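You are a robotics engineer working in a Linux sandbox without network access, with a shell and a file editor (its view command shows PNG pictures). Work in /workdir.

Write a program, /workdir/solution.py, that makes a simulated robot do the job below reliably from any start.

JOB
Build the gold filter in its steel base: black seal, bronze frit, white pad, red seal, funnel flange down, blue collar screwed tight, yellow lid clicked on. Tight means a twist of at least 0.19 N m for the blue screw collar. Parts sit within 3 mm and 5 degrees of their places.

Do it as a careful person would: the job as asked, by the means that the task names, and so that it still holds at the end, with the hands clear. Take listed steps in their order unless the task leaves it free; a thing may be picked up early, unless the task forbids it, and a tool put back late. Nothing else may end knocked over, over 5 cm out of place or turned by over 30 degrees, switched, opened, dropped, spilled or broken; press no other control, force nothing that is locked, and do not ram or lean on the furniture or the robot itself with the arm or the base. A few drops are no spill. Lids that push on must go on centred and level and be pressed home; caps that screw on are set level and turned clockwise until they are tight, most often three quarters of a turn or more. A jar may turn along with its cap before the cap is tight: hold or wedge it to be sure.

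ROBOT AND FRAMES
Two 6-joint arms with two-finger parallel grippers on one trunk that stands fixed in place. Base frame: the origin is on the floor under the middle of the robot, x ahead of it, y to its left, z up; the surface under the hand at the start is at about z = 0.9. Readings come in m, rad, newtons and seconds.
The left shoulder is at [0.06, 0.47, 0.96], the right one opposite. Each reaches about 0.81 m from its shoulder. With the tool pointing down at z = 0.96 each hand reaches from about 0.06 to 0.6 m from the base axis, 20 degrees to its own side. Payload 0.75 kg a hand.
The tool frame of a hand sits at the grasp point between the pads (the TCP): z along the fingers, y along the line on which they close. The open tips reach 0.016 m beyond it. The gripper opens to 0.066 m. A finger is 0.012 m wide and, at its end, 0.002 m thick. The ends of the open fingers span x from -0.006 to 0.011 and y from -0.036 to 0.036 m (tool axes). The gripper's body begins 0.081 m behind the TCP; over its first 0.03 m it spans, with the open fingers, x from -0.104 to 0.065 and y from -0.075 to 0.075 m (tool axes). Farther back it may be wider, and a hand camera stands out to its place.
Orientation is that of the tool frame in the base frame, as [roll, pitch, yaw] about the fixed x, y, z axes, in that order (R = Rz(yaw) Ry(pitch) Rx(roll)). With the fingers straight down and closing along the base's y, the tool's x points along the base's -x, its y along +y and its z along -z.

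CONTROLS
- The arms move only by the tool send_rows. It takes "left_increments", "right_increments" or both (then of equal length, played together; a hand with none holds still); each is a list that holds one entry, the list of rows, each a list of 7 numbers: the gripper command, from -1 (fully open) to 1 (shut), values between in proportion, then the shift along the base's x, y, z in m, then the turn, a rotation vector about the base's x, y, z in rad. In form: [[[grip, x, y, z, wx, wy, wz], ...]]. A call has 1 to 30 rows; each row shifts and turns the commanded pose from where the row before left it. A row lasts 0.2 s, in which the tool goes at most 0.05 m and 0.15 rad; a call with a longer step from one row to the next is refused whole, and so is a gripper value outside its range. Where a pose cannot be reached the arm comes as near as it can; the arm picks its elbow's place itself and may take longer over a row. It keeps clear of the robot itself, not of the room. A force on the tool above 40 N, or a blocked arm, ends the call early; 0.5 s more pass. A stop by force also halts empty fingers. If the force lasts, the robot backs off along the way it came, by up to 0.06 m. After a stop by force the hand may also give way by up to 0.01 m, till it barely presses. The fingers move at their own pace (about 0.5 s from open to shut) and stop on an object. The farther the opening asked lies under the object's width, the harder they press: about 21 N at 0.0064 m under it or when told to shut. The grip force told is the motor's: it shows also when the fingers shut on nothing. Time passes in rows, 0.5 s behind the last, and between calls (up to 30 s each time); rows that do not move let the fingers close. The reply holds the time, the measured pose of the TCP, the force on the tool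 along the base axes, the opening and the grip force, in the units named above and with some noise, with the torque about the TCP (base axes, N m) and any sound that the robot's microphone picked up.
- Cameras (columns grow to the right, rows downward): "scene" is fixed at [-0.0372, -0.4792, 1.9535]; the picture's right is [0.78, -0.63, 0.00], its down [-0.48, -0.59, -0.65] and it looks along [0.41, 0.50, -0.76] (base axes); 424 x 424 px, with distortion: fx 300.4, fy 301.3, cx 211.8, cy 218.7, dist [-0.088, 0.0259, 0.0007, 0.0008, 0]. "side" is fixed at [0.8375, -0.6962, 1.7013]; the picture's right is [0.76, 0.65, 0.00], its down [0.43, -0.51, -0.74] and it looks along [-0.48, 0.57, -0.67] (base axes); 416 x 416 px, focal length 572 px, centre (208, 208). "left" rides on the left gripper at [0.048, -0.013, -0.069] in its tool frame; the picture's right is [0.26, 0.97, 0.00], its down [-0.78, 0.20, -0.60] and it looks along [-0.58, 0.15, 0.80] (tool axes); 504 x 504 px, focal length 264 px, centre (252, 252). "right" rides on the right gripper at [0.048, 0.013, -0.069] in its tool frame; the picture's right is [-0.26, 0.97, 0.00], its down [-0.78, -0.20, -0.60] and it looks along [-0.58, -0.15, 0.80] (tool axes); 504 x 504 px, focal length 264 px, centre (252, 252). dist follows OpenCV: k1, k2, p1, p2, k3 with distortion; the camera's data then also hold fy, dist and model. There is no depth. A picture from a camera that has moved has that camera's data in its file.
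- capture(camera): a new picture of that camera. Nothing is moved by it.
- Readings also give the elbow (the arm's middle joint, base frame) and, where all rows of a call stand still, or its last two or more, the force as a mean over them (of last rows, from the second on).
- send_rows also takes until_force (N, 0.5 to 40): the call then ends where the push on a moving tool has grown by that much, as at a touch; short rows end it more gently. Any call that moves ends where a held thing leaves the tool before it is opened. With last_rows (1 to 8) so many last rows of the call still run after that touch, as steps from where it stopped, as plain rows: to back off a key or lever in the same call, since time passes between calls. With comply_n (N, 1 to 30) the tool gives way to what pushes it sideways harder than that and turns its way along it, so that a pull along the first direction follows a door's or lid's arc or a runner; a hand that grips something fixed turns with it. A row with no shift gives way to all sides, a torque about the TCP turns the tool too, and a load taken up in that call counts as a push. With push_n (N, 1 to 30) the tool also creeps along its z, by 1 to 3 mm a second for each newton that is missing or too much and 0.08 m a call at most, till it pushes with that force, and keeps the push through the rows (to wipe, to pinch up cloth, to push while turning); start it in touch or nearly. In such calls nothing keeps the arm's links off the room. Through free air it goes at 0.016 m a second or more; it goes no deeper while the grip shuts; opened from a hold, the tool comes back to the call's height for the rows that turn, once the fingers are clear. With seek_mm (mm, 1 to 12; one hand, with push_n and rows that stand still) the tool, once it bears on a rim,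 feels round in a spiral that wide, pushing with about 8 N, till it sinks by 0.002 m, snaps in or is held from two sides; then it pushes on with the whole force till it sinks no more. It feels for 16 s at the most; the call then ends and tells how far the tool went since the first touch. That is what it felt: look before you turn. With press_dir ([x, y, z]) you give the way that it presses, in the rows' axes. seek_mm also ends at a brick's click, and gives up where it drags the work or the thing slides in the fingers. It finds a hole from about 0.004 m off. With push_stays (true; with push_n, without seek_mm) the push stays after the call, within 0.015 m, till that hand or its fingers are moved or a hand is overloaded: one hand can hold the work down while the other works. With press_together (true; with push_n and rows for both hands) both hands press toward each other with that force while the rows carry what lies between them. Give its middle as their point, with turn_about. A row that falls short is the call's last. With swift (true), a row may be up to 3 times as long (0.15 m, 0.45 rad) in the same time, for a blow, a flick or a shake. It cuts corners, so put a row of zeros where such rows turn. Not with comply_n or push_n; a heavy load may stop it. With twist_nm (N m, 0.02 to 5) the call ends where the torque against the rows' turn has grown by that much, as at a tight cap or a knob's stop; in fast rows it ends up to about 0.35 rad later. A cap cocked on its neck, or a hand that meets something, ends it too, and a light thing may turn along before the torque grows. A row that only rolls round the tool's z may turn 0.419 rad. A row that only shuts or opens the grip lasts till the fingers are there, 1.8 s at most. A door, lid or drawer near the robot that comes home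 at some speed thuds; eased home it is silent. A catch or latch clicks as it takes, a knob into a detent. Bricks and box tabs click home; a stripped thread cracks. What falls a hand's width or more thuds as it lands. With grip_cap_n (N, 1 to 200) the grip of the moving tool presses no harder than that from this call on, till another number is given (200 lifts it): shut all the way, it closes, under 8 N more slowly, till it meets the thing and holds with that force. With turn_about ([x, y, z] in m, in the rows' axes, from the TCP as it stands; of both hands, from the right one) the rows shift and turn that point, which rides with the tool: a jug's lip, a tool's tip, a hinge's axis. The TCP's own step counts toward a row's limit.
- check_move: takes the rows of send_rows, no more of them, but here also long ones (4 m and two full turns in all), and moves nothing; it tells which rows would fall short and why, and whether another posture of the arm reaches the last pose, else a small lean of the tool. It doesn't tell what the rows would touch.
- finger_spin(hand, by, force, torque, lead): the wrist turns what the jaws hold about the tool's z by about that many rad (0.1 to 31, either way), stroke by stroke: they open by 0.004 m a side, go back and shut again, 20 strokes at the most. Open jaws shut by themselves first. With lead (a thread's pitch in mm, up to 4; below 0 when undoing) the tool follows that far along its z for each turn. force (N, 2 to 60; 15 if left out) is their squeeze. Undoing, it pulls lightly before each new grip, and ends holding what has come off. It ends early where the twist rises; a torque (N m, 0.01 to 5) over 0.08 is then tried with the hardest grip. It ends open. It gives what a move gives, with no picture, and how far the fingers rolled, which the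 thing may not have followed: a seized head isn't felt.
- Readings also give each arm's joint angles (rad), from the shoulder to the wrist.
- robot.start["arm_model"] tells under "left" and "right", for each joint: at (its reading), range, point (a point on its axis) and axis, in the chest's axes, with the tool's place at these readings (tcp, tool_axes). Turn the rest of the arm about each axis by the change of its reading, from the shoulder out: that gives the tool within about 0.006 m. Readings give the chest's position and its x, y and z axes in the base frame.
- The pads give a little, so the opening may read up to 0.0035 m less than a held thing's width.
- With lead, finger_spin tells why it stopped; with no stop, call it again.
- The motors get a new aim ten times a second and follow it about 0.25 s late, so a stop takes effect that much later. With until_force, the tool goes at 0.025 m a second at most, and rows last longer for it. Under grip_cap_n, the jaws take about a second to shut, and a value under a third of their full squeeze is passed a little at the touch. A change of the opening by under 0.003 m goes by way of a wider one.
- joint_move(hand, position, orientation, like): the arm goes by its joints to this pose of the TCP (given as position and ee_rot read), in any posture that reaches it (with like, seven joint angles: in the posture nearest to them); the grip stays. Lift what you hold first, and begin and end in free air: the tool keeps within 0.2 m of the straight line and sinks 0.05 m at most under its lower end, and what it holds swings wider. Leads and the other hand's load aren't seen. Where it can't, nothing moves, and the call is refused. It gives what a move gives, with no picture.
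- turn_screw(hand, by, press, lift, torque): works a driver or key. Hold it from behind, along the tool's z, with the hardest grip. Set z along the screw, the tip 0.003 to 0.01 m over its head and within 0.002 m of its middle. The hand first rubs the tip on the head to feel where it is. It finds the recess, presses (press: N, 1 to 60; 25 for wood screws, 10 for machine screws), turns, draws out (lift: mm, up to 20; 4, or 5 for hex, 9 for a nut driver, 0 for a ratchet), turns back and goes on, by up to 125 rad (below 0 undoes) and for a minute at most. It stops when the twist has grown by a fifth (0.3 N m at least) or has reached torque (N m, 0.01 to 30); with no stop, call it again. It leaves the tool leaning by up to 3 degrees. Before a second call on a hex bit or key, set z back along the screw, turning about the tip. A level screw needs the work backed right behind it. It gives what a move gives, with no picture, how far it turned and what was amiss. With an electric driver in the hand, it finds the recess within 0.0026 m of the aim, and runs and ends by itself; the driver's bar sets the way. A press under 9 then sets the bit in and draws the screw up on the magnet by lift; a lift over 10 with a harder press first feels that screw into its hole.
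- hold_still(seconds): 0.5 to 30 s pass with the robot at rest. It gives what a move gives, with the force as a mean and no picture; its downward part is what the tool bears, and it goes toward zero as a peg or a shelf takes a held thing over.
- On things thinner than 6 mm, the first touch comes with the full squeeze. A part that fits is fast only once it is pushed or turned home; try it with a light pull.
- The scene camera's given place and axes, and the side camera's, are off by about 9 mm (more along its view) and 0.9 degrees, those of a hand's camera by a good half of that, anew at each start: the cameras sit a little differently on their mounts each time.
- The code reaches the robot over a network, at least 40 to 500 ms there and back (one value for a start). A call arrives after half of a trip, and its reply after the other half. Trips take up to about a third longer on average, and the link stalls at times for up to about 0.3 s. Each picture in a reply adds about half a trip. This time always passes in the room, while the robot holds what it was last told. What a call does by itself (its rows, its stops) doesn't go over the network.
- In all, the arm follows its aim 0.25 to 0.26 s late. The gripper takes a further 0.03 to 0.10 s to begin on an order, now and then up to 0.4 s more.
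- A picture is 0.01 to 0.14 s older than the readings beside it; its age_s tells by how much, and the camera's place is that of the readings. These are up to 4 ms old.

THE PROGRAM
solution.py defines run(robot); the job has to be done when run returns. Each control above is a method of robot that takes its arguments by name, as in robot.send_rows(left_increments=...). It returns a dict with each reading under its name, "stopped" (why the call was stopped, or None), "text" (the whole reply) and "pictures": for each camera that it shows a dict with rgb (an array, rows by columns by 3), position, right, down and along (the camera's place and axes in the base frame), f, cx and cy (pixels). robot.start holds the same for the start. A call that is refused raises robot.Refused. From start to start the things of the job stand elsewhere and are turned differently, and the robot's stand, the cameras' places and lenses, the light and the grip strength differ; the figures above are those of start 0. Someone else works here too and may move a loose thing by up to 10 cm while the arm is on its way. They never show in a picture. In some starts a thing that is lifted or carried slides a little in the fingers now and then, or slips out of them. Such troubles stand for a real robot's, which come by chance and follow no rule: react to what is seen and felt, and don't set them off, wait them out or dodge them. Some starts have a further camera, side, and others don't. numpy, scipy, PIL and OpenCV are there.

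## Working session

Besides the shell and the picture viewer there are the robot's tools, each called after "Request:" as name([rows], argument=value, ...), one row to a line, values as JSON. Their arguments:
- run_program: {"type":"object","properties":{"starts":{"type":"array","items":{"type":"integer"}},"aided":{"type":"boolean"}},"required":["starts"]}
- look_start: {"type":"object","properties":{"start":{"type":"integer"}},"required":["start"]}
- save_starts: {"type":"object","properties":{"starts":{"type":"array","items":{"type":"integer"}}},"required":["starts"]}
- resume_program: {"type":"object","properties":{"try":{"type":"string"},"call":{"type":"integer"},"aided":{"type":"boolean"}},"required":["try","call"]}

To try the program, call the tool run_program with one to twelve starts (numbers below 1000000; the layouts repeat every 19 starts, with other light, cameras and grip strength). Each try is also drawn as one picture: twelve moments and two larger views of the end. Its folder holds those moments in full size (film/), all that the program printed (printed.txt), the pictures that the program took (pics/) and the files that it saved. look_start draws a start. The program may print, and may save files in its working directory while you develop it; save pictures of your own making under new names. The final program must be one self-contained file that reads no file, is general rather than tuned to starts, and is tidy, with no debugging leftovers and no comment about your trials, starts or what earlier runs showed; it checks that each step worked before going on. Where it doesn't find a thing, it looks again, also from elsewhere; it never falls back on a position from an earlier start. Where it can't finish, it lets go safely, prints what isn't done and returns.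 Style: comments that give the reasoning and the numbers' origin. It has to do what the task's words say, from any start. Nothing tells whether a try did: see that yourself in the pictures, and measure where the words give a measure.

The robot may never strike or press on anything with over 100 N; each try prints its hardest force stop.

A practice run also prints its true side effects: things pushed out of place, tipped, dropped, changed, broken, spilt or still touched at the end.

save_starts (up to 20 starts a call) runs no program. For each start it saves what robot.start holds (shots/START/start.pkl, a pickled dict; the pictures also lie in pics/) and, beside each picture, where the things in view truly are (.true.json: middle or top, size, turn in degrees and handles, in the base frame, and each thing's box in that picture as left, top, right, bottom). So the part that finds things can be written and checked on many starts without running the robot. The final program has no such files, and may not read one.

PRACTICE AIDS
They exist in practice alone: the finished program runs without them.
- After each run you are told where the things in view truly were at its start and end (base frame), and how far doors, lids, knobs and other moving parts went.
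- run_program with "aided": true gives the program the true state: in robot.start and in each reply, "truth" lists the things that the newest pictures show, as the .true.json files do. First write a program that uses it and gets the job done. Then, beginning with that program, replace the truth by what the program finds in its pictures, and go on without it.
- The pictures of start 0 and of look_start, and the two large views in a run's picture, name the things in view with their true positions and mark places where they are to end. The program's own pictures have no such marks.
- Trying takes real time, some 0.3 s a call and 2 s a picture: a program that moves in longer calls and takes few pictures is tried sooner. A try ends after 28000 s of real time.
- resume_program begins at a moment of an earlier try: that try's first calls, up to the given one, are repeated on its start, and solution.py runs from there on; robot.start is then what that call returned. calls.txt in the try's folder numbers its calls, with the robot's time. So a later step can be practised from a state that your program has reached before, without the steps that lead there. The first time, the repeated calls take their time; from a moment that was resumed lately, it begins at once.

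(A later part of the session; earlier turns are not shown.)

Request:
run_program(starts=[0,4,7,2,5,10], aided=true)

```text
start 0: the program ran to its end; ended at 515 s after 319 calls; force stops 0; side effects: none; picture: runs/026_start0/film.png
truly, at the start (base frame, m): steel filter base middle [0.48, -0.163, 0.93], turned -7.0 degrees; black seal middle [0.383, 0.021, 0.916], turned -67.0 degrees; bronze frit middle [0.449, 0.05, 0.917], turned -67.0 degrees; white filter pad middle [0.354, 0.087, 0.916], turned -67.0 degrees; red seal middle [0.421, 0.116, 0.916], turned -67.0 degrees; clear filter funnel middle [0.442, -0.316, 0.93], turned 70.0 degrees; blue screw collar middle [0.274, -0.292, 0.91], turned 30.0 degrees; yellow funnel lid middle [0.334, -0.125, 0.906], turned 96.0 degrees; disc rest middle [0.402, 0.069, 0.907], turned -67.0 degrees; hood light switch middle [0.459, 0.25, 1.3], turned to 14.0 degrees (shut -14.0, open 14.0); waste bottle cap middle [0.665, 0.015, 1.064], turned -90.0 degrees; memory module middle [0.612, -0.345, 0.905], turned -85.0 degrees; waste bottle middle [0.665, 0.015, 0.986], turned -90.0 degrees; wash bottle middle [0.676, 0.125, 1.005], turned -30.0 degrees; short stir bar middle [0.674, -0.135, 0.908], turned -82.0 degrees; intake tray middle [0.645, -0.35, 0.916], turned -86.0 degrees
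truly, at the end (base frame, m): steel filter base middle [0.48, -0.163, 0.93], turned -8.0 degrees; black seal middle [0.478, -0.175, 0.945], turned -90.0 degrees; bronze frit middle [0.479, -0.174, 0.949], turned -85.0 degrees; white filter pad middle [0.479, -0.174, 0.952], turned -95.0 degrees; red seal middle [0.479, -0.174, 0.955], turned -107.0 degrees; clear filter funnel middle [0.479, -0.174, 0.986], turned 89.0 degrees; blue screw collar middle [0.479, -0.174, 0.96], turned 10.0 degrees; yellow funnel lid middle [0.479, -0.174, 1.014], turned 80.0 degrees; hood light switch middle [0.459, 0.25, 1.3], turned to 14.0 degrees (shut -14.0, open 14.0); disc rest middle [0.402, 0.069, 0.907], turned -67.0 degrees
truly, parts that move: hood light switch turns from -14 (shut) to 14 (open) degrees: 14 at the start, 14 to 14 on the way, 14 at the end; right waste cupboard door turns from 0 (shut) to 108 (open) degrees: 0 at the start, 0 to 0 on the way, 0 at the end
collar: turned by 731 degrees, twist 0.52 N m
cpu 12

start 4: the program ran to its end; ended at 678 s after 370 calls; force stops 0; side effects: none; picture: runs/026_start4/film.png
truly, at the start (base frame, m): steel filter base middle [0.501, -0.079, 0.93], turned -48.0 degrees; black seal middle [0.399, 0.18, 0.916], turned -108.0 degrees; bronze frit middle [0.467, 0.158, 0.917], turned -108.0 degrees; white filter pad middle [0.421, 0.249, 0.916], turned -108.0 degrees; red seal middle [0.489, 0.227, 0.916], turned -108.0 degrees; clear filter funnel middle [0.557, -0.222, 0.93], turned 102.0 degrees; blue screw collar middle [0.429, -0.223, 0.91], turned -125.0 degrees; yellow funnel lid middle [0.397, 0.055, 0.906], turned -82.0 degrees; steel thumb nut middle [0.43, -0.748, 0.982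], turned -90.0 degrees; disc rest middle [0.444, 0.204, 0.907], turned -108.0 degrees; clear head cover middle [0.43, -0.8, 0.97], turned -90.0 degrees; worn brown roller middle [0.409, -0.8, 0.947], turned -90.0 degrees; black rotor plate middle [0.43, -0.8, 0.968], turned -90.0 degrees; white roller middle [0.44, -0.782, 0.947], turned -90.0 degrees; spare roller head middle [0.43, -0.8, 0.942], turned -90.0 degrees; hood light switch middle [0.559, 0.35, 1.3], turned to 14.0 degrees (shut -14.0, open 14.0)
truly, at the end (base frame, m): steel filter base middle [0.501, -0.081, 0.93], turned -54.0 degrees; black seal middle [0.491, -0.087, 0.945], turned -163.0 degrees; bronze frit middle [0.492, -0.088, 0.949], turned -159.0 degrees; white filter pad middle [0.492, -0.088, 0.952], turned -140.0 degrees; red seal middle [0.492, -0.087, 0.955], turned -129.0 degrees; clear filter funnel middle [0.492, -0.088, 0.986], turned 118.0 degrees; blue screw collar middle [0.492, -0.088, 0.96], turned -146.0 degrees; yellow funnel lid middle [0.492, -0.088, 1.014], turned -98.0 degrees; hood light switch middle [0.559, 0.35, 1.3], turned to 14.0 degrees (shut -14.0, open 14.0); disc rest middle [0.444, 0.204, 0.907], turned -108.0 degrees
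truly, parts that move: hood light switch turns from -14 (shut) to 14 (open) degrees: 14 at the start, 14 to 14 on the way, 14 at the end; left waste cupboard door turns from 0 (shut) to 108 (open) degrees: 0 at the start, 0 to 0 on the way, 0 at the end
collar: turned by 758 degrees, twist 0.54 N m
cpu 13

start 7: the program ran to its end; ended at 704 s after 446 calls; force stops 0; side effects: none; picture: runs/026_start7/film.png
truly, at the start (base frame, m): steel filter base middle [0.437, -0.065, 0.93], turned 113.0 degrees; black seal middle [0.388, 0.127, 0.916], turned -88.0 degrees; bronze frit middle [0.46, 0.129, 0.917], turned -88.0 degrees; white filter pad middle [0.386, 0.198, 0.916], turned -88.0 degrees; red seal middle [0.458, 0.201, 0.916], turned -88.0 degrees; clear filter funnel middle [0.546, 0.146, 0.93], turned -91.0 degrees; blue screw collar middle [0.517, -0.246, 0.91], turned 58.0 degrees; yellow funnel lid middle [0.528, 0.055, 0.906], turned 75.0 degrees; disc rest middle [0.423, 0.164, 0.907], turned -88.0 degrees; hood light switch middle [0.559, 0.35, 1.3], turned to 14.0 degrees (shut -14.0, open 14.0)
truly, at the end (base frame, m): steel filter base middle [0.432, -0.071, 0.93], turned 106.0 degrees; black seal middle [0.442, -0.068, 0.945], turned -107.0 degrees; bronze frit middle [0.443, -0.069, 0.949], turned -110.0 degrees; white filter pad middle [0.443, -0.068, 0.952], turned -104.0 degrees; red seal middle [0.442, -0.068, 0.955], turned -115.0 degrees; clear filter funnel middle [0.443, -0.069, 0.986], turned -119.0 degrees; blue screw collar middle [0.443, -0.068, 0.96], turned 61.0 degrees; yellow funnel lid middle [0.443, -0.069, 1.014], turned 63.0 degrees; hood light switch middle [0.559, 0.35, 1.3],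 turned to 14.0 degrees (shut -14.0, open 14.0); disc rest middle [0.423, 0.164, 0.907], turned -88.0 degrees
truly, parts that move: hood light switch turns from -14 (shut) to 14 (open) degrees: 14 at the start, 14 to 14 on the way, 14 at the end; left waste cupboard door turns from 0 (shut) to 108 (open) degrees: 0 at the start, 0 to 0 on the way, 0 at the end
collar: turned by 737 degrees, twist 0.61 N m
cpu 15

start 2: the program ran to its end; ended at 657 s after 389 calls; force stops 0; side effects: none; picture: runs/026_start2/film.png
truly, at the start (base frame, m): steel filter base middle [0.381, -0.097, 0.93], turned -24.0 degrees; black seal middle [0.385, 0.031, 0.916], turned -61.0 degrees; bronze frit middle [0.449, 0.066, 0.917], turned -61.0 degrees; white filter pad middle [0.351, 0.095, 0.916], turned -61.0 degrees; red seal middle [0.414, 0.129, 0.916], turned -61.0 degrees; clear filter funnel middle [0.323, -0.241, 0.93], turned 52.0 degrees; blue screw collar middle [0.31, -0.329, 0.91], turned 149.0 degrees; yellow funnel lid middle [0.471, -0.231, 0.906], turned 138.0 degrees; disc rest middle [0.4, 0.08, 0.907], turned -61.0 degrees; hood light switch middle [0.459, 0.25, 1.3], turned to 14.0 degrees (shut -14.0, open 14.0); waste bottle cap middle [0.665, 0.015, 1.064], turned -90.0 degrees; memory module middle [0.612, -0.345, 0.905], turned -85.0 degrees; waste bottle middle [0.665, 0.015, 0.986], turned -90.0 degrees; short stir bar middle [0.674, -0.135, 0.908], turned -82.0 degrees; intake tray middle [0.645, -0.35, 0.916], turned -86.0 degrees; wash bottle middle [0.676, 0.124, 1.005], turned -30.0 degrees
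truly, at the end (base frame, m): steel filter base middle [0.384, -0.096, 0.93], turned -26.0 degrees; black seal middle [0.379, -0.106, 0.945], turned -71.0 degrees; bronze frit middle [0.38, -0.106, 0.949], turned -68.0 degrees; white filter pad middle [0.379, -0.106, 0.952], turned -76.0 degrees; red seal middle [0.379, -0.106, 0.955], turned -78.0 degrees; clear filter funnel middle [0.38, -0.106, 0.986], turned 59.0 degrees; blue screw collar middle [0.379, -0.106, 0.96], turned 172.0 degrees; yellow funnel lid middle [0.38, -0.106, 1.014], turned 152.0 degrees; hood light switch middle [0.459, 0.25, 1.3], turned to 14.0 degrees (shut -14.0, open 14.0); disc rest middle [0.4, 0.08, 0.907], turned -61.0 degrees; memory module middle [0.612, -0.345, 0.905], turned -85.0 degrees
truly, parts that move: hood light switch turns from -14 (shut) to 14 (open) degrees: 14 at the start, 14 to 14 on the way, 14 at the end; left waste cupboard door turns from 0 (shut) to 108 (open) degrees: 0 at the start, 0 to 0 on the way, 0 at the end; right waste cupboard door turns from 0 (shut) to 108 (open) degrees: 0 at the start, 0 to 0 on the way, 0 at the end
collar: turned by 713 degrees, twist 0.40 N m
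lid: it slipped out of the fingers; trying again
cpu 14

start 5: the program ran to its end; ended at 506 s after 341 calls; force stops 0; side effects: none; picture: runs/026_start5/film.png
truly, at the start (base frame, m): steel filter base middle [0.315, -0.187, 0.93], turned -15.0 degrees; black seal middle [0.364, -0.017, 0.916], turned -92.0 degrees; bronze frit middle [0.436, -0.02, 0.917], turned -92.0 degrees; white filter pad middle [0.366, 0.055, 0.916], turned -92.0 degrees; red seal middle [0.438, 0.052, 0.916], turned -92.0 degrees; clear filter funnel middle [0.339, -0.356, 0.93], turned 140.0 degrees; blue screw collar middle [0.466, -0.164, 0.91], turned -68.0 degrees; yellow funnel lid middle [0.471, -0.274, 0.906], turned -20.0 degrees; disc rest middle [0.401, 0.017, 0.907], turned -92.0 degrees; hood light switch middle [0.459, 0.2, 1.3], turned to 14.0 degrees (shut -14.0, open 14.0); waste bottle cap middle [0.665, -0.035, 1.064], turned -90.0 degrees; memory module middle [0.612, -0.395, 0.905], turned -85.0 degrees; waste bottle middle [0.665, -0.035, 0.986], turned -90.0 degrees; wash bottle middle [0.676, 0.075, 1.005], turned -30.0 degrees; intake tray middle [0.645, -0.4, 0.916], turned -86.0 degrees; memory module middle [0.646, -0.402, 0.905], turned -87.0 degrees
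truly, at the end (base frame, m): steel filter base middle [0.314, -0.184, 0.93], turned -23.0 degrees; black seal middle [0.31, -0.195, 0.945], turned -107.0 degrees; bronze frit middle [0.31, -0.194, 0.949], turned -102.0 degrees; white filter pad middle [0.31, -0.193, 0.952], turned -111.0 degrees; red seal middle [0.31, -0.194, 0.955], turned -93.0 degrees; clear filter funnel middle [0.311, -0.194, 0.986], turned 160.0 degrees; blue screw collar middle [0.31, -0.194, 0.96], turned -61.0 degrees; yellow funnel lid middle [0.311, -0.194, 1.014], turned 2.0 degrees; hood light switch middle [0.459, 0.2, 1.3], turned to 14.0 degrees (shut -14.0, open 14.0); memory module middle [0.612, -0.395, 0.905], turned -85.0 degrees
truly, parts that move: hood light switch turns from -14 (shut) to 14 (open) degrees: 14 at the start, 14 to 14 on the way, 14 at the end; left waste cupboard door turns from 0 (shut) to 108 (open) degrees: 0 at the start, 0 to 0 on the way, 0 at the end
collar: turned by 723 degrees, twist 0.59 N m
cpu 12

start 10: the program ran to its end; ended at 445 s after 294 calls; force stops 0; side effects: none; picture: runs/026_start10/film.png
truly, at the start (base frame, m): steel filter base middle [0.341, -0.081, 0.93], turned -80.0 degrees; black seal middle [0.365, 0.062, 0.916], turned -97.0 degrees; bronze frit middle [0.436, 0.053, 0.917], turned -97.0 degrees; white filter pad middle [0.374, 0.134, 0.916], turned -97.0 degrees; red seal middle [0.446, 0.124, 0.916], turned -97.0 degrees; clear filter funnel middle [0.281, -0.21, 0.93], turned -19.0 degrees; blue screw collar middle [0.312, -0.305, 0.91], turned 135.0 degrees; yellow funnel lid middle [0.41, -0.193, 0.906], turned -63.0 degrees; disc rest middle [0.405, 0.093, 0.907], turned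 -97.0 degrees; hood light switch middle [0.459, 0.25, 1.3], turned to 14.0 degrees (shut -14.0, open 14.0); waste bottle cap middle [0.665, 0.015, 1.064], turned -90.0 degrees; memory module middle [0.612, -0.345, 0.905], turned -85.0 degrees; waste bottle middle [0.665, 0.015, 0.986], turned -90.0 degrees; wash bottle middle [0.676, 0.125, 1.005], turned -30.0 degrees; intake tray middle [0.645, -0.35, 0.916], turned -86.0 degrees; memory module middle [0.646, -0.352, 0.905], turned -87.0 degrees
truly, at the end (base frame, m): steel filter base middle [0.341, -0.081, 0.93], turned -80.0 degrees; bronze frit middle [0.33, -0.083, 0.949], turned -113.0 degrees; white filter pad middle [0.33, -0.083, 0.952], turned -115.0 degrees; red seal middle [0.447, 0.123, 0.916], turned -98.0 degrees; clear filter funnel middle [0.281, -0.21, 0.93], turned -19.0 degrees; blue screw collar middle [0.312, -0.305, 0.91], turned 135.0 degrees; yellow funnel lid middle [0.41, -0.193, 0.906], turned -63.0 degrees; hood light switch middle [0.459, 0.25, 1.3], turned to 14.0 degrees (shut -14.0, open 14.0); disc rest middle [0.406, 0.092, 0.907], turned -98.0 degrees
truly, parts that move: hood light switch turns from -14 (shut) to 14 (open) degrees: 14 at the start, 14 to 14 on the way, 14 at the end; left waste cupboard door turns from 0 (shut) to 108 (open) degrees: 0 at the start, 0 to 0 on the way, 0 at the end
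red seal: stopped in row 4 (left hand): the arm was blocked (hand on something outside); the commanded pose is now the measured one; trying again
red seal: stopped in row 5 (left hand): the arm was blocked (hand on something outside); the commanded pose is now the measured one; trying again
red seal: stopped in row 4 (left hand): the arm was blocked (hand on something outside); the commanded pose is now the measured one; trying again
red seal: stopped in row 5 (left hand): the arm was blocked (hand on something outside); the commanded pose is now the measured one; trying again
red seal: stopped in row 5 (left hand): the arm was blocked (hand on something outside); the commanded pose is now the measured one; trying again
red seal: stopped in row 4 (left hand): the arm was blocked (hand on something outside); the commanded pose is now the measured one; trying again
red seal: stopped in row 5 (left hand): the arm was blocked (hand on something outside); the commanded pose is now the measured one; trying again
red seal: stopped in row 4 (left hand): the arm was blocked (hand on something outside); the commanded pose is now the measured one; trying again
Stopped: the red seal could not be put in place. Not done: red seal, funnel, collar, lid.
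cpu 10
```

```bash
cd /workdir; sed -n "/MARK 'red seal'/,/recover red seal+/p" runs/026_start10/detail.txt | cut -c1-170 | head -30; echo; grep -B12 -A10 "lid: it slipped" runs/026_start2/detail.txt | cut -c1-200; grep -h WELL runs/026*/detail.txt | cut -c1-170
```

```text
MARK 'red seal' call 103 t 159.6 {}
PLAN red seal left tilt 24 heading -41
   [104] send_rows l 10  p [0.441, 0.1216, 1.0044] F [0.1, -0.4, 1.5] Mz -0.01 w 0.066
  [105] L34 l red seal    view 1.00 sup 0.94 surp 1.1 [-0.1 -2.1  0.2] [0.1 0.3]  TRUE [0.447, 0.123, 0.916] yaw -98.0 tilt 0
   [106] send_rows l 4  p [0.4418, 0.1201, 0.9523] F [-1.5, -2.4, 2.8] Mz 0.15 w 0.066
  [107] L35 l red seal    view 1.00 sup 0.93 surp 0.6 [-0.2 -0.2  0.6] [0.1 0. ]  TRUE [0.447, 0.123, 0.916] yaw -98.0 tilt 0
   [108] send_rows l 6  p [0.4409, 0.1209, 0.9366] F [-3.5, -1.7, 3.0] Mz 0.19 w 0.066
   [109] send_rows l 5  p [0.4422, 0.1187, 0.9378] F [-7.1, -0.7, -0.4] Mz 0.24 w 0.066
   [110] send_rows l 5  p [0.4443, 0.118, 0.9388] F [-3.3, -5.7, -2.7] Mz 0.36 w 0.066
   [111] send_rows l 5  p [0.4441, 0.1181, 0.939] F [-3.4, -7.2, -3.7] Mz 0.37 w 0.066
   [112] send_rows l 5  p [0.4428, 0.1189, 0.9394] F [-4.2, -7.6, -6.8] Mz 0.3 w 0.066
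   [113] send_rows l 5  p [0.444, 0.1178, 0.9405] F [-3.3, -10.9, -6.5] Mz 0.46 w 0.066
   [114] send_rows l 3  p [0.4442, 0.118, 0.9353] F [-7.3, -10.1, 7.3] Mz 0.64 w 0.066
  [115] L36 l red seal    view 1.00 sup 0.98 surp 0.5 [ 0.  -0.1  0.1] [ 0.1 -0. ]  TRUE [0.447, 0.123, 0.916] yaw -98.0 tilt 0
   [116] send_rows l 5  p [0.4456, 0.117, 0.9354] F [-10.9, -6.0, 7.1] Mz 0.63 w 0.066
   [117] send_rows l 5  p [0.4449, 0.1177, 0.9311] F [-8.7, -9.3, 8.5] Mz 0.57 w 0.066
   [118] send_rows l 5  p [0.4441, 0.1186, 0.9283] F [-9.7, -8.4, 7.4] Mz 0.4 w 0.066
   [119] send_rows l 5  p [0.4449, 0.1192, 0.9275] F [-11.4, -9.2, 7.5] Mz 0.54 w 0.066
   [120] send_rows l 5  p [0.4442, 0.118, 0.9285] F [-6.5, -13.8, 4.6] Mz 0.48 w 0.066
   [121] send_rows l 5  p [0.4434, 0.1185, 0.928] F [-8.2, -14.3, 3.0] Mz 0.39 w 0.066
  [122] L37 l red seal    view 1.00 sup 0.96 surp 0.5 [0.  0.2 0. ] [ 0. -0.]  TRUE [0.447, 0.123, 0.916] yaw -98.0 tilt 0
   [123] send_rows l 5  p [0.4437, 0.1183, 0.9291] F [-9.1, -13.0, -3.3] Mz 0.08 w 0.066
   [124] send_rows l 5  p [0.444, 0.1181, 0.9292] F [-8.5, -14.9, -0.6] Mz 0.38 w 0.066
   [125] send_rows l 5  p [0.4446, 0.118, 0.9292] F [-11.6, -16.6, -0.7] Mz 0.54 w 0.066
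   [126] send_rows l 5  p [0.4441, 0.1176, 0.9288] F [-1.0, 1.2, -0.3] Mz -0.01 w 0.066 stops so far: 1 stopped in row 4 (left hand): the arm was blocked (hand on somethi
red seal: stopped in row 4 (left hand): the arm was blocked (hand on something outside); the commanded pose is now the measured one; trying again
MARK 'recover red seal' call 126 t 195.7 {}
   [127] send_rows l 1  p [0.4441, 0.1175, 0.9287] F [-0.9, 0.2, -0.9] Mz 0.0 w 0.066 stops so far: 1
PLAN red seal left tilt 24 heading -41
   [128] send_rows l 4  p [0.4467, 0.116, 0.9967] F [-1.1, -2.0, -3.3] Mz 0.04 w 0.066 stops so far: 1

  [364] L86 r base        view 0.92 sup 0.91 surp 0.8 [ 0.2  0.2 -0. ] [-0.  -0.1]  TRUE [0.384, -0.096, 0.93] yaw -26.0 tilt 0
  [364] L86 r funnel      view 0.11 sup 0.88 surp 1.4 [-0.2 -0.2 -0.2] [ 0.  -0.1] over [ 0.2 -0.2 57.8] 0.1 TRUE [ 1. -0. 56.] tilt 0
  [364] L86 r collar      view 0.43 sup 0.98 surp 0.6 [-0.1  0.1  0.1] [ 0.  -0.1] over [-0.2 -0.3 52.4] 0.3 TRUE [-0. -0. 50.] tilt 0
  [364] L86 r lid         view 0.79 sup 0.97 surp 0.1 [-0.  0.  0.] [0. 0.] over [  0.3  -0.5 121. ] 0.2 TRUE [  1.  -0. 120.] tilt 1
   [365] send_rows r 5  p [0.3809, -0.1031, 1.0281] F [5.7, 7.1, 1.6] Mz 0.04 w 0.0462
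  [366] L87 r base        view 0.91 sup 0.94 surp 0.5 [ 0.2 -0.  -0. ] [-0.1 -0.1]  TRUE [0.384, -0.096, 0.93] yaw -26.0 tilt 0
  [366] L87 r funnel      view 0.07 sup 0.25 surp 2.3 [-0.4 -0.2 -0.4] [ 0.  -0.1] over [ 0.2 -0.2 57.8] 0.1 TRUE [-0. -1. 56.] tilt 1
  [366] L87 r collar      view 0.39 sup 1.00 surp 0.7 [-0.1 -0.1  0.2] [ 0.1 -0.1] over [-0.2 -0.3 52.4] 0.3 TRUE [-0. -0. 50.] tilt 0
  [366] L87 r lid         view 0.78 sup 0.97 surp 0.1 [-0.  0. -0.] [ 0.1 -0. ] over [ -0.8  -1.9 111.4] 0.4 TRUE [ -0.  -2. 110.] tilt 1
   [367] send_rows r 8 {'push_n': 12} p [0.381, -0.1031, 1.0265] F [3.3, 5.2, 11.9] Mz -0.04 w 0.0462
   [368] send_rows r 8 {'push_n': 15} p [0.3804, -0.104, 1.0114] F [2.7, 2.0, 8.7] Mz 0.0 w 0.0428
   [369] send_rows r 8 {'push_n': 18} p [0.3806, -0.1036, 0.9867] F [2.5, 1.9, 14.6] Mz -0.03 w 0.0389
lid: it slipped out of the fingers; trying again
MARK 'recover lid' call 369 t 622.2 {}
LET GO lid [-0.6 -1.3 69.4] 2.2
   [370] send_rows r 1  p [0.3869, -0.1093, 0.9869] F [1.4, -1.4, 10.4] Mz 0.03 w 0.0655
MARK 'secure lid' call 370 t 623.4 {}
   [371] send_rows r 6  p [0.3802, -0.1057, 1.0293] F [-3.4, -4.7, -2.4] Mz -0.01 w 0.0658
  [372] L88 r base        view 1.00 sup 0.79 surp 0.7 [0.3 0.3 0. ] [ 0.  -0.1]  TRUE [0.384, -0.096, 0.93] yaw -26.0 tilt 0
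  [372] L88 r funnel      view 0.09 sup 0.82 surp 1.7 [-0.1 -0.4 -0.2] [0.1 0. ] over [ 0.3 -0.2 57.8] 0.1 TRUE [ 1. -0. 56.] tilt 0
  [372] L88 r collar      view 0.44 sup 0.97 surp 0.8 [-0.1 -0.1 -0.1] [ 0. -0.] over [-0.2 -0.3 52.6] 0.4 TRUE [-0. -0. 50.] tilt 0
  [372] L88 r lid         view 1.00 sup 0.95 surp 1.8 [ 0.1 -0.7  2.5] [0.4 0. ] over [ -0.  -0. 108.] 0.0 TRUE [ -0.  -1. 109.] tilt 0
   [373] send_rows r 2  p [0.3817, -0.0973, 1.0542] F [-4.3, -5.2, -3.2] Mz 0.03 w 0.0658
WELL black seal L11 (True, True) [ 3.741 -0.008 -0.012] sup 0.90 view 0.75 surp 1.5 [-0.4 -0.8 -0. ] ('TRUE', array([ 0., -1., 43.]), 0)
WELL bronze frit L22 (True, True) [4.402 0.287 0.732] sup 0.97 view 0.56 surp 0.7 [0.2 0.  0.3] ('TRUE', array([ 0., -0., 47.]), 0)
WELL white pad L32 (True, True) [ 5.507 -0.008  0.017] sup 1.00 view 0.61 surp 0.5 [0.1 0.1 0.1] ('TRUE', array([ 0., -0., 51.]), 0)
WELL red seal L41 (True, True) [4.465 0.952 0.636] sup 1.00 view 0.77 surp 0.6 [-0.3 -0.1 -0.1] ('TRUE', array([-1., -0., 53.]), 0)
WELL black seal L14 (True, True) [3.669 0.035 0.015] sup 0.85 view 0.75 surp 1.1 [-0.  -0.5 -0. ] ('TRUE', array([-0., -1., 43.]), 0)
WELL bronze frit L24 (True, True) [4.447 0.302 0.704] sup 0.94 view 0.56 surp 0.8 [ 0.3 -0.   0.3] ('TRUE', array([-0., -0., 47.]), 0)
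WELL white pad L33 (True, True) [5.314 0.023 0.03 ] sup 0.97 view 0.60 surp 1.3 [ 0.6 -0.1  0.4] ('TRUE', array([-0., -0., 51.]), 0)
WELL black seal L13 (True, True) [3.731 0.006 0.021] sup 0.85 view 0.75 surp 0.9 [-0.5 -0.1  0.2] ('TRUE', array([-1.,  0., 43.]), 0)
WELL bronze frit L23 (True, True) [4.36  0.3   0.749] sup 0.94 view 0.55 surp 1.1 [ 0.5 -0.2  0.3] ('TRUE', array([ 0., -1., 47.]), 0)
WELL white pad L32 (True, True) [5.425 0.015 0.052] sup 0.95 view 0.61 surp 1.4 [0.4 0.6 0.4] ('TRUE', array([ 0.,  0., 51.]), 0)
WELL red seal L43 (True, True) [4.542 0.872 0.589] sup 0.99 view 0.78 surp 0.9 [0.2 0.3 0.2] ('TRUE', array([-1.,  0., 53.]), 0)
WELL black seal L15 (True, True) [ 3.495 -0.031 -0.093] sup 0.89 view 0.42 surp 0.6 [-0.1  0.  -0.3] ('TRUE', array([ 0.,  0., 43.]), 0)
WELL bronze frit L24 (True, True) [4.361 0.254 0.628] sup 0.97 view 0.53 surp 0.8 [0.4 0.2 0.3] ('TRUE', array([ 0.,  0., 47.]), 0)
WELL white pad L33 (True, True) [ 5.312 -0.02  -0.026] sup 0.97 view 0.53 surp 0.4 [0.1 0.  0.1] ('TRUE', array([ 0.,  0., 51.]), 0)
WELL red seal L42 (True, True) [4.408 0.875 0.512] sup 0.99 view 0.75 surp 1.0 [ 0.3  0.4 -0.1] ('TRUE', array([ 0.,  1., 53.]), 0)
WELL black seal L14 (True, True) [3.903 0.057 0.061] sup 0.89 view 0.81 surp 1.1 [ 0.1 -0.7  0.1] ('TRUE', array([ 1., -0., 43.]), 0)
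WELL bronze frit L23 (True, True) [4.585 0.344 0.774] sup 0.92 view 0.61 surp 0.5 [-0.1 -0.1  0.1] ('TRUE', array([-0.,  1., 47.]), 0)
WELL white pad L35 (True, True) [5.449 0.04  0.07 ] sup 0.95 view 0.63 surp 0.6 [-0.2  0.1  0.2] ('TRUE', array([-0.,  1., 51.]), 0)
WELL red seal L45 (True, False) [4.528 1.006 0.704] sup 0.56 view 0.83 surp 2.8 [ 0.4 -0.1  0.4] ('TRUE', array([-0., -0., 55.]), 8)
WELL black seal L13 (True, True) [ 3.821 -0.022  0.015] sup 0.96 view 0.43 surp 1.2 [-0.2  0.5 -0.3] ('TRUE', array([-1.,  1., 43.]), 0)
WELL bronze frit L21 (True, True) [4.57  0.269 0.7  ] sup 1.00 view 0.55 surp 1.3 [0.6 0.2 0.3] ('TRUE', array([ 1., -0., 47.]), 0)
WELL white pad L32 (True, True) [ 5.415 -0.004  0.047] sup 1.00 view 0.56 surp 0.9 [0.4 0.1 0.3] ('TRUE', array([-0.,  1., 51.]), 0)
WELL red seal L41 (True, True) [4.69  0.848 0.557] sup 0.99 view 0.77 surp 0.7 [-0.3  0.  -0. ] ('TRUE', array([-1.,  1., 53.]), 0)
```

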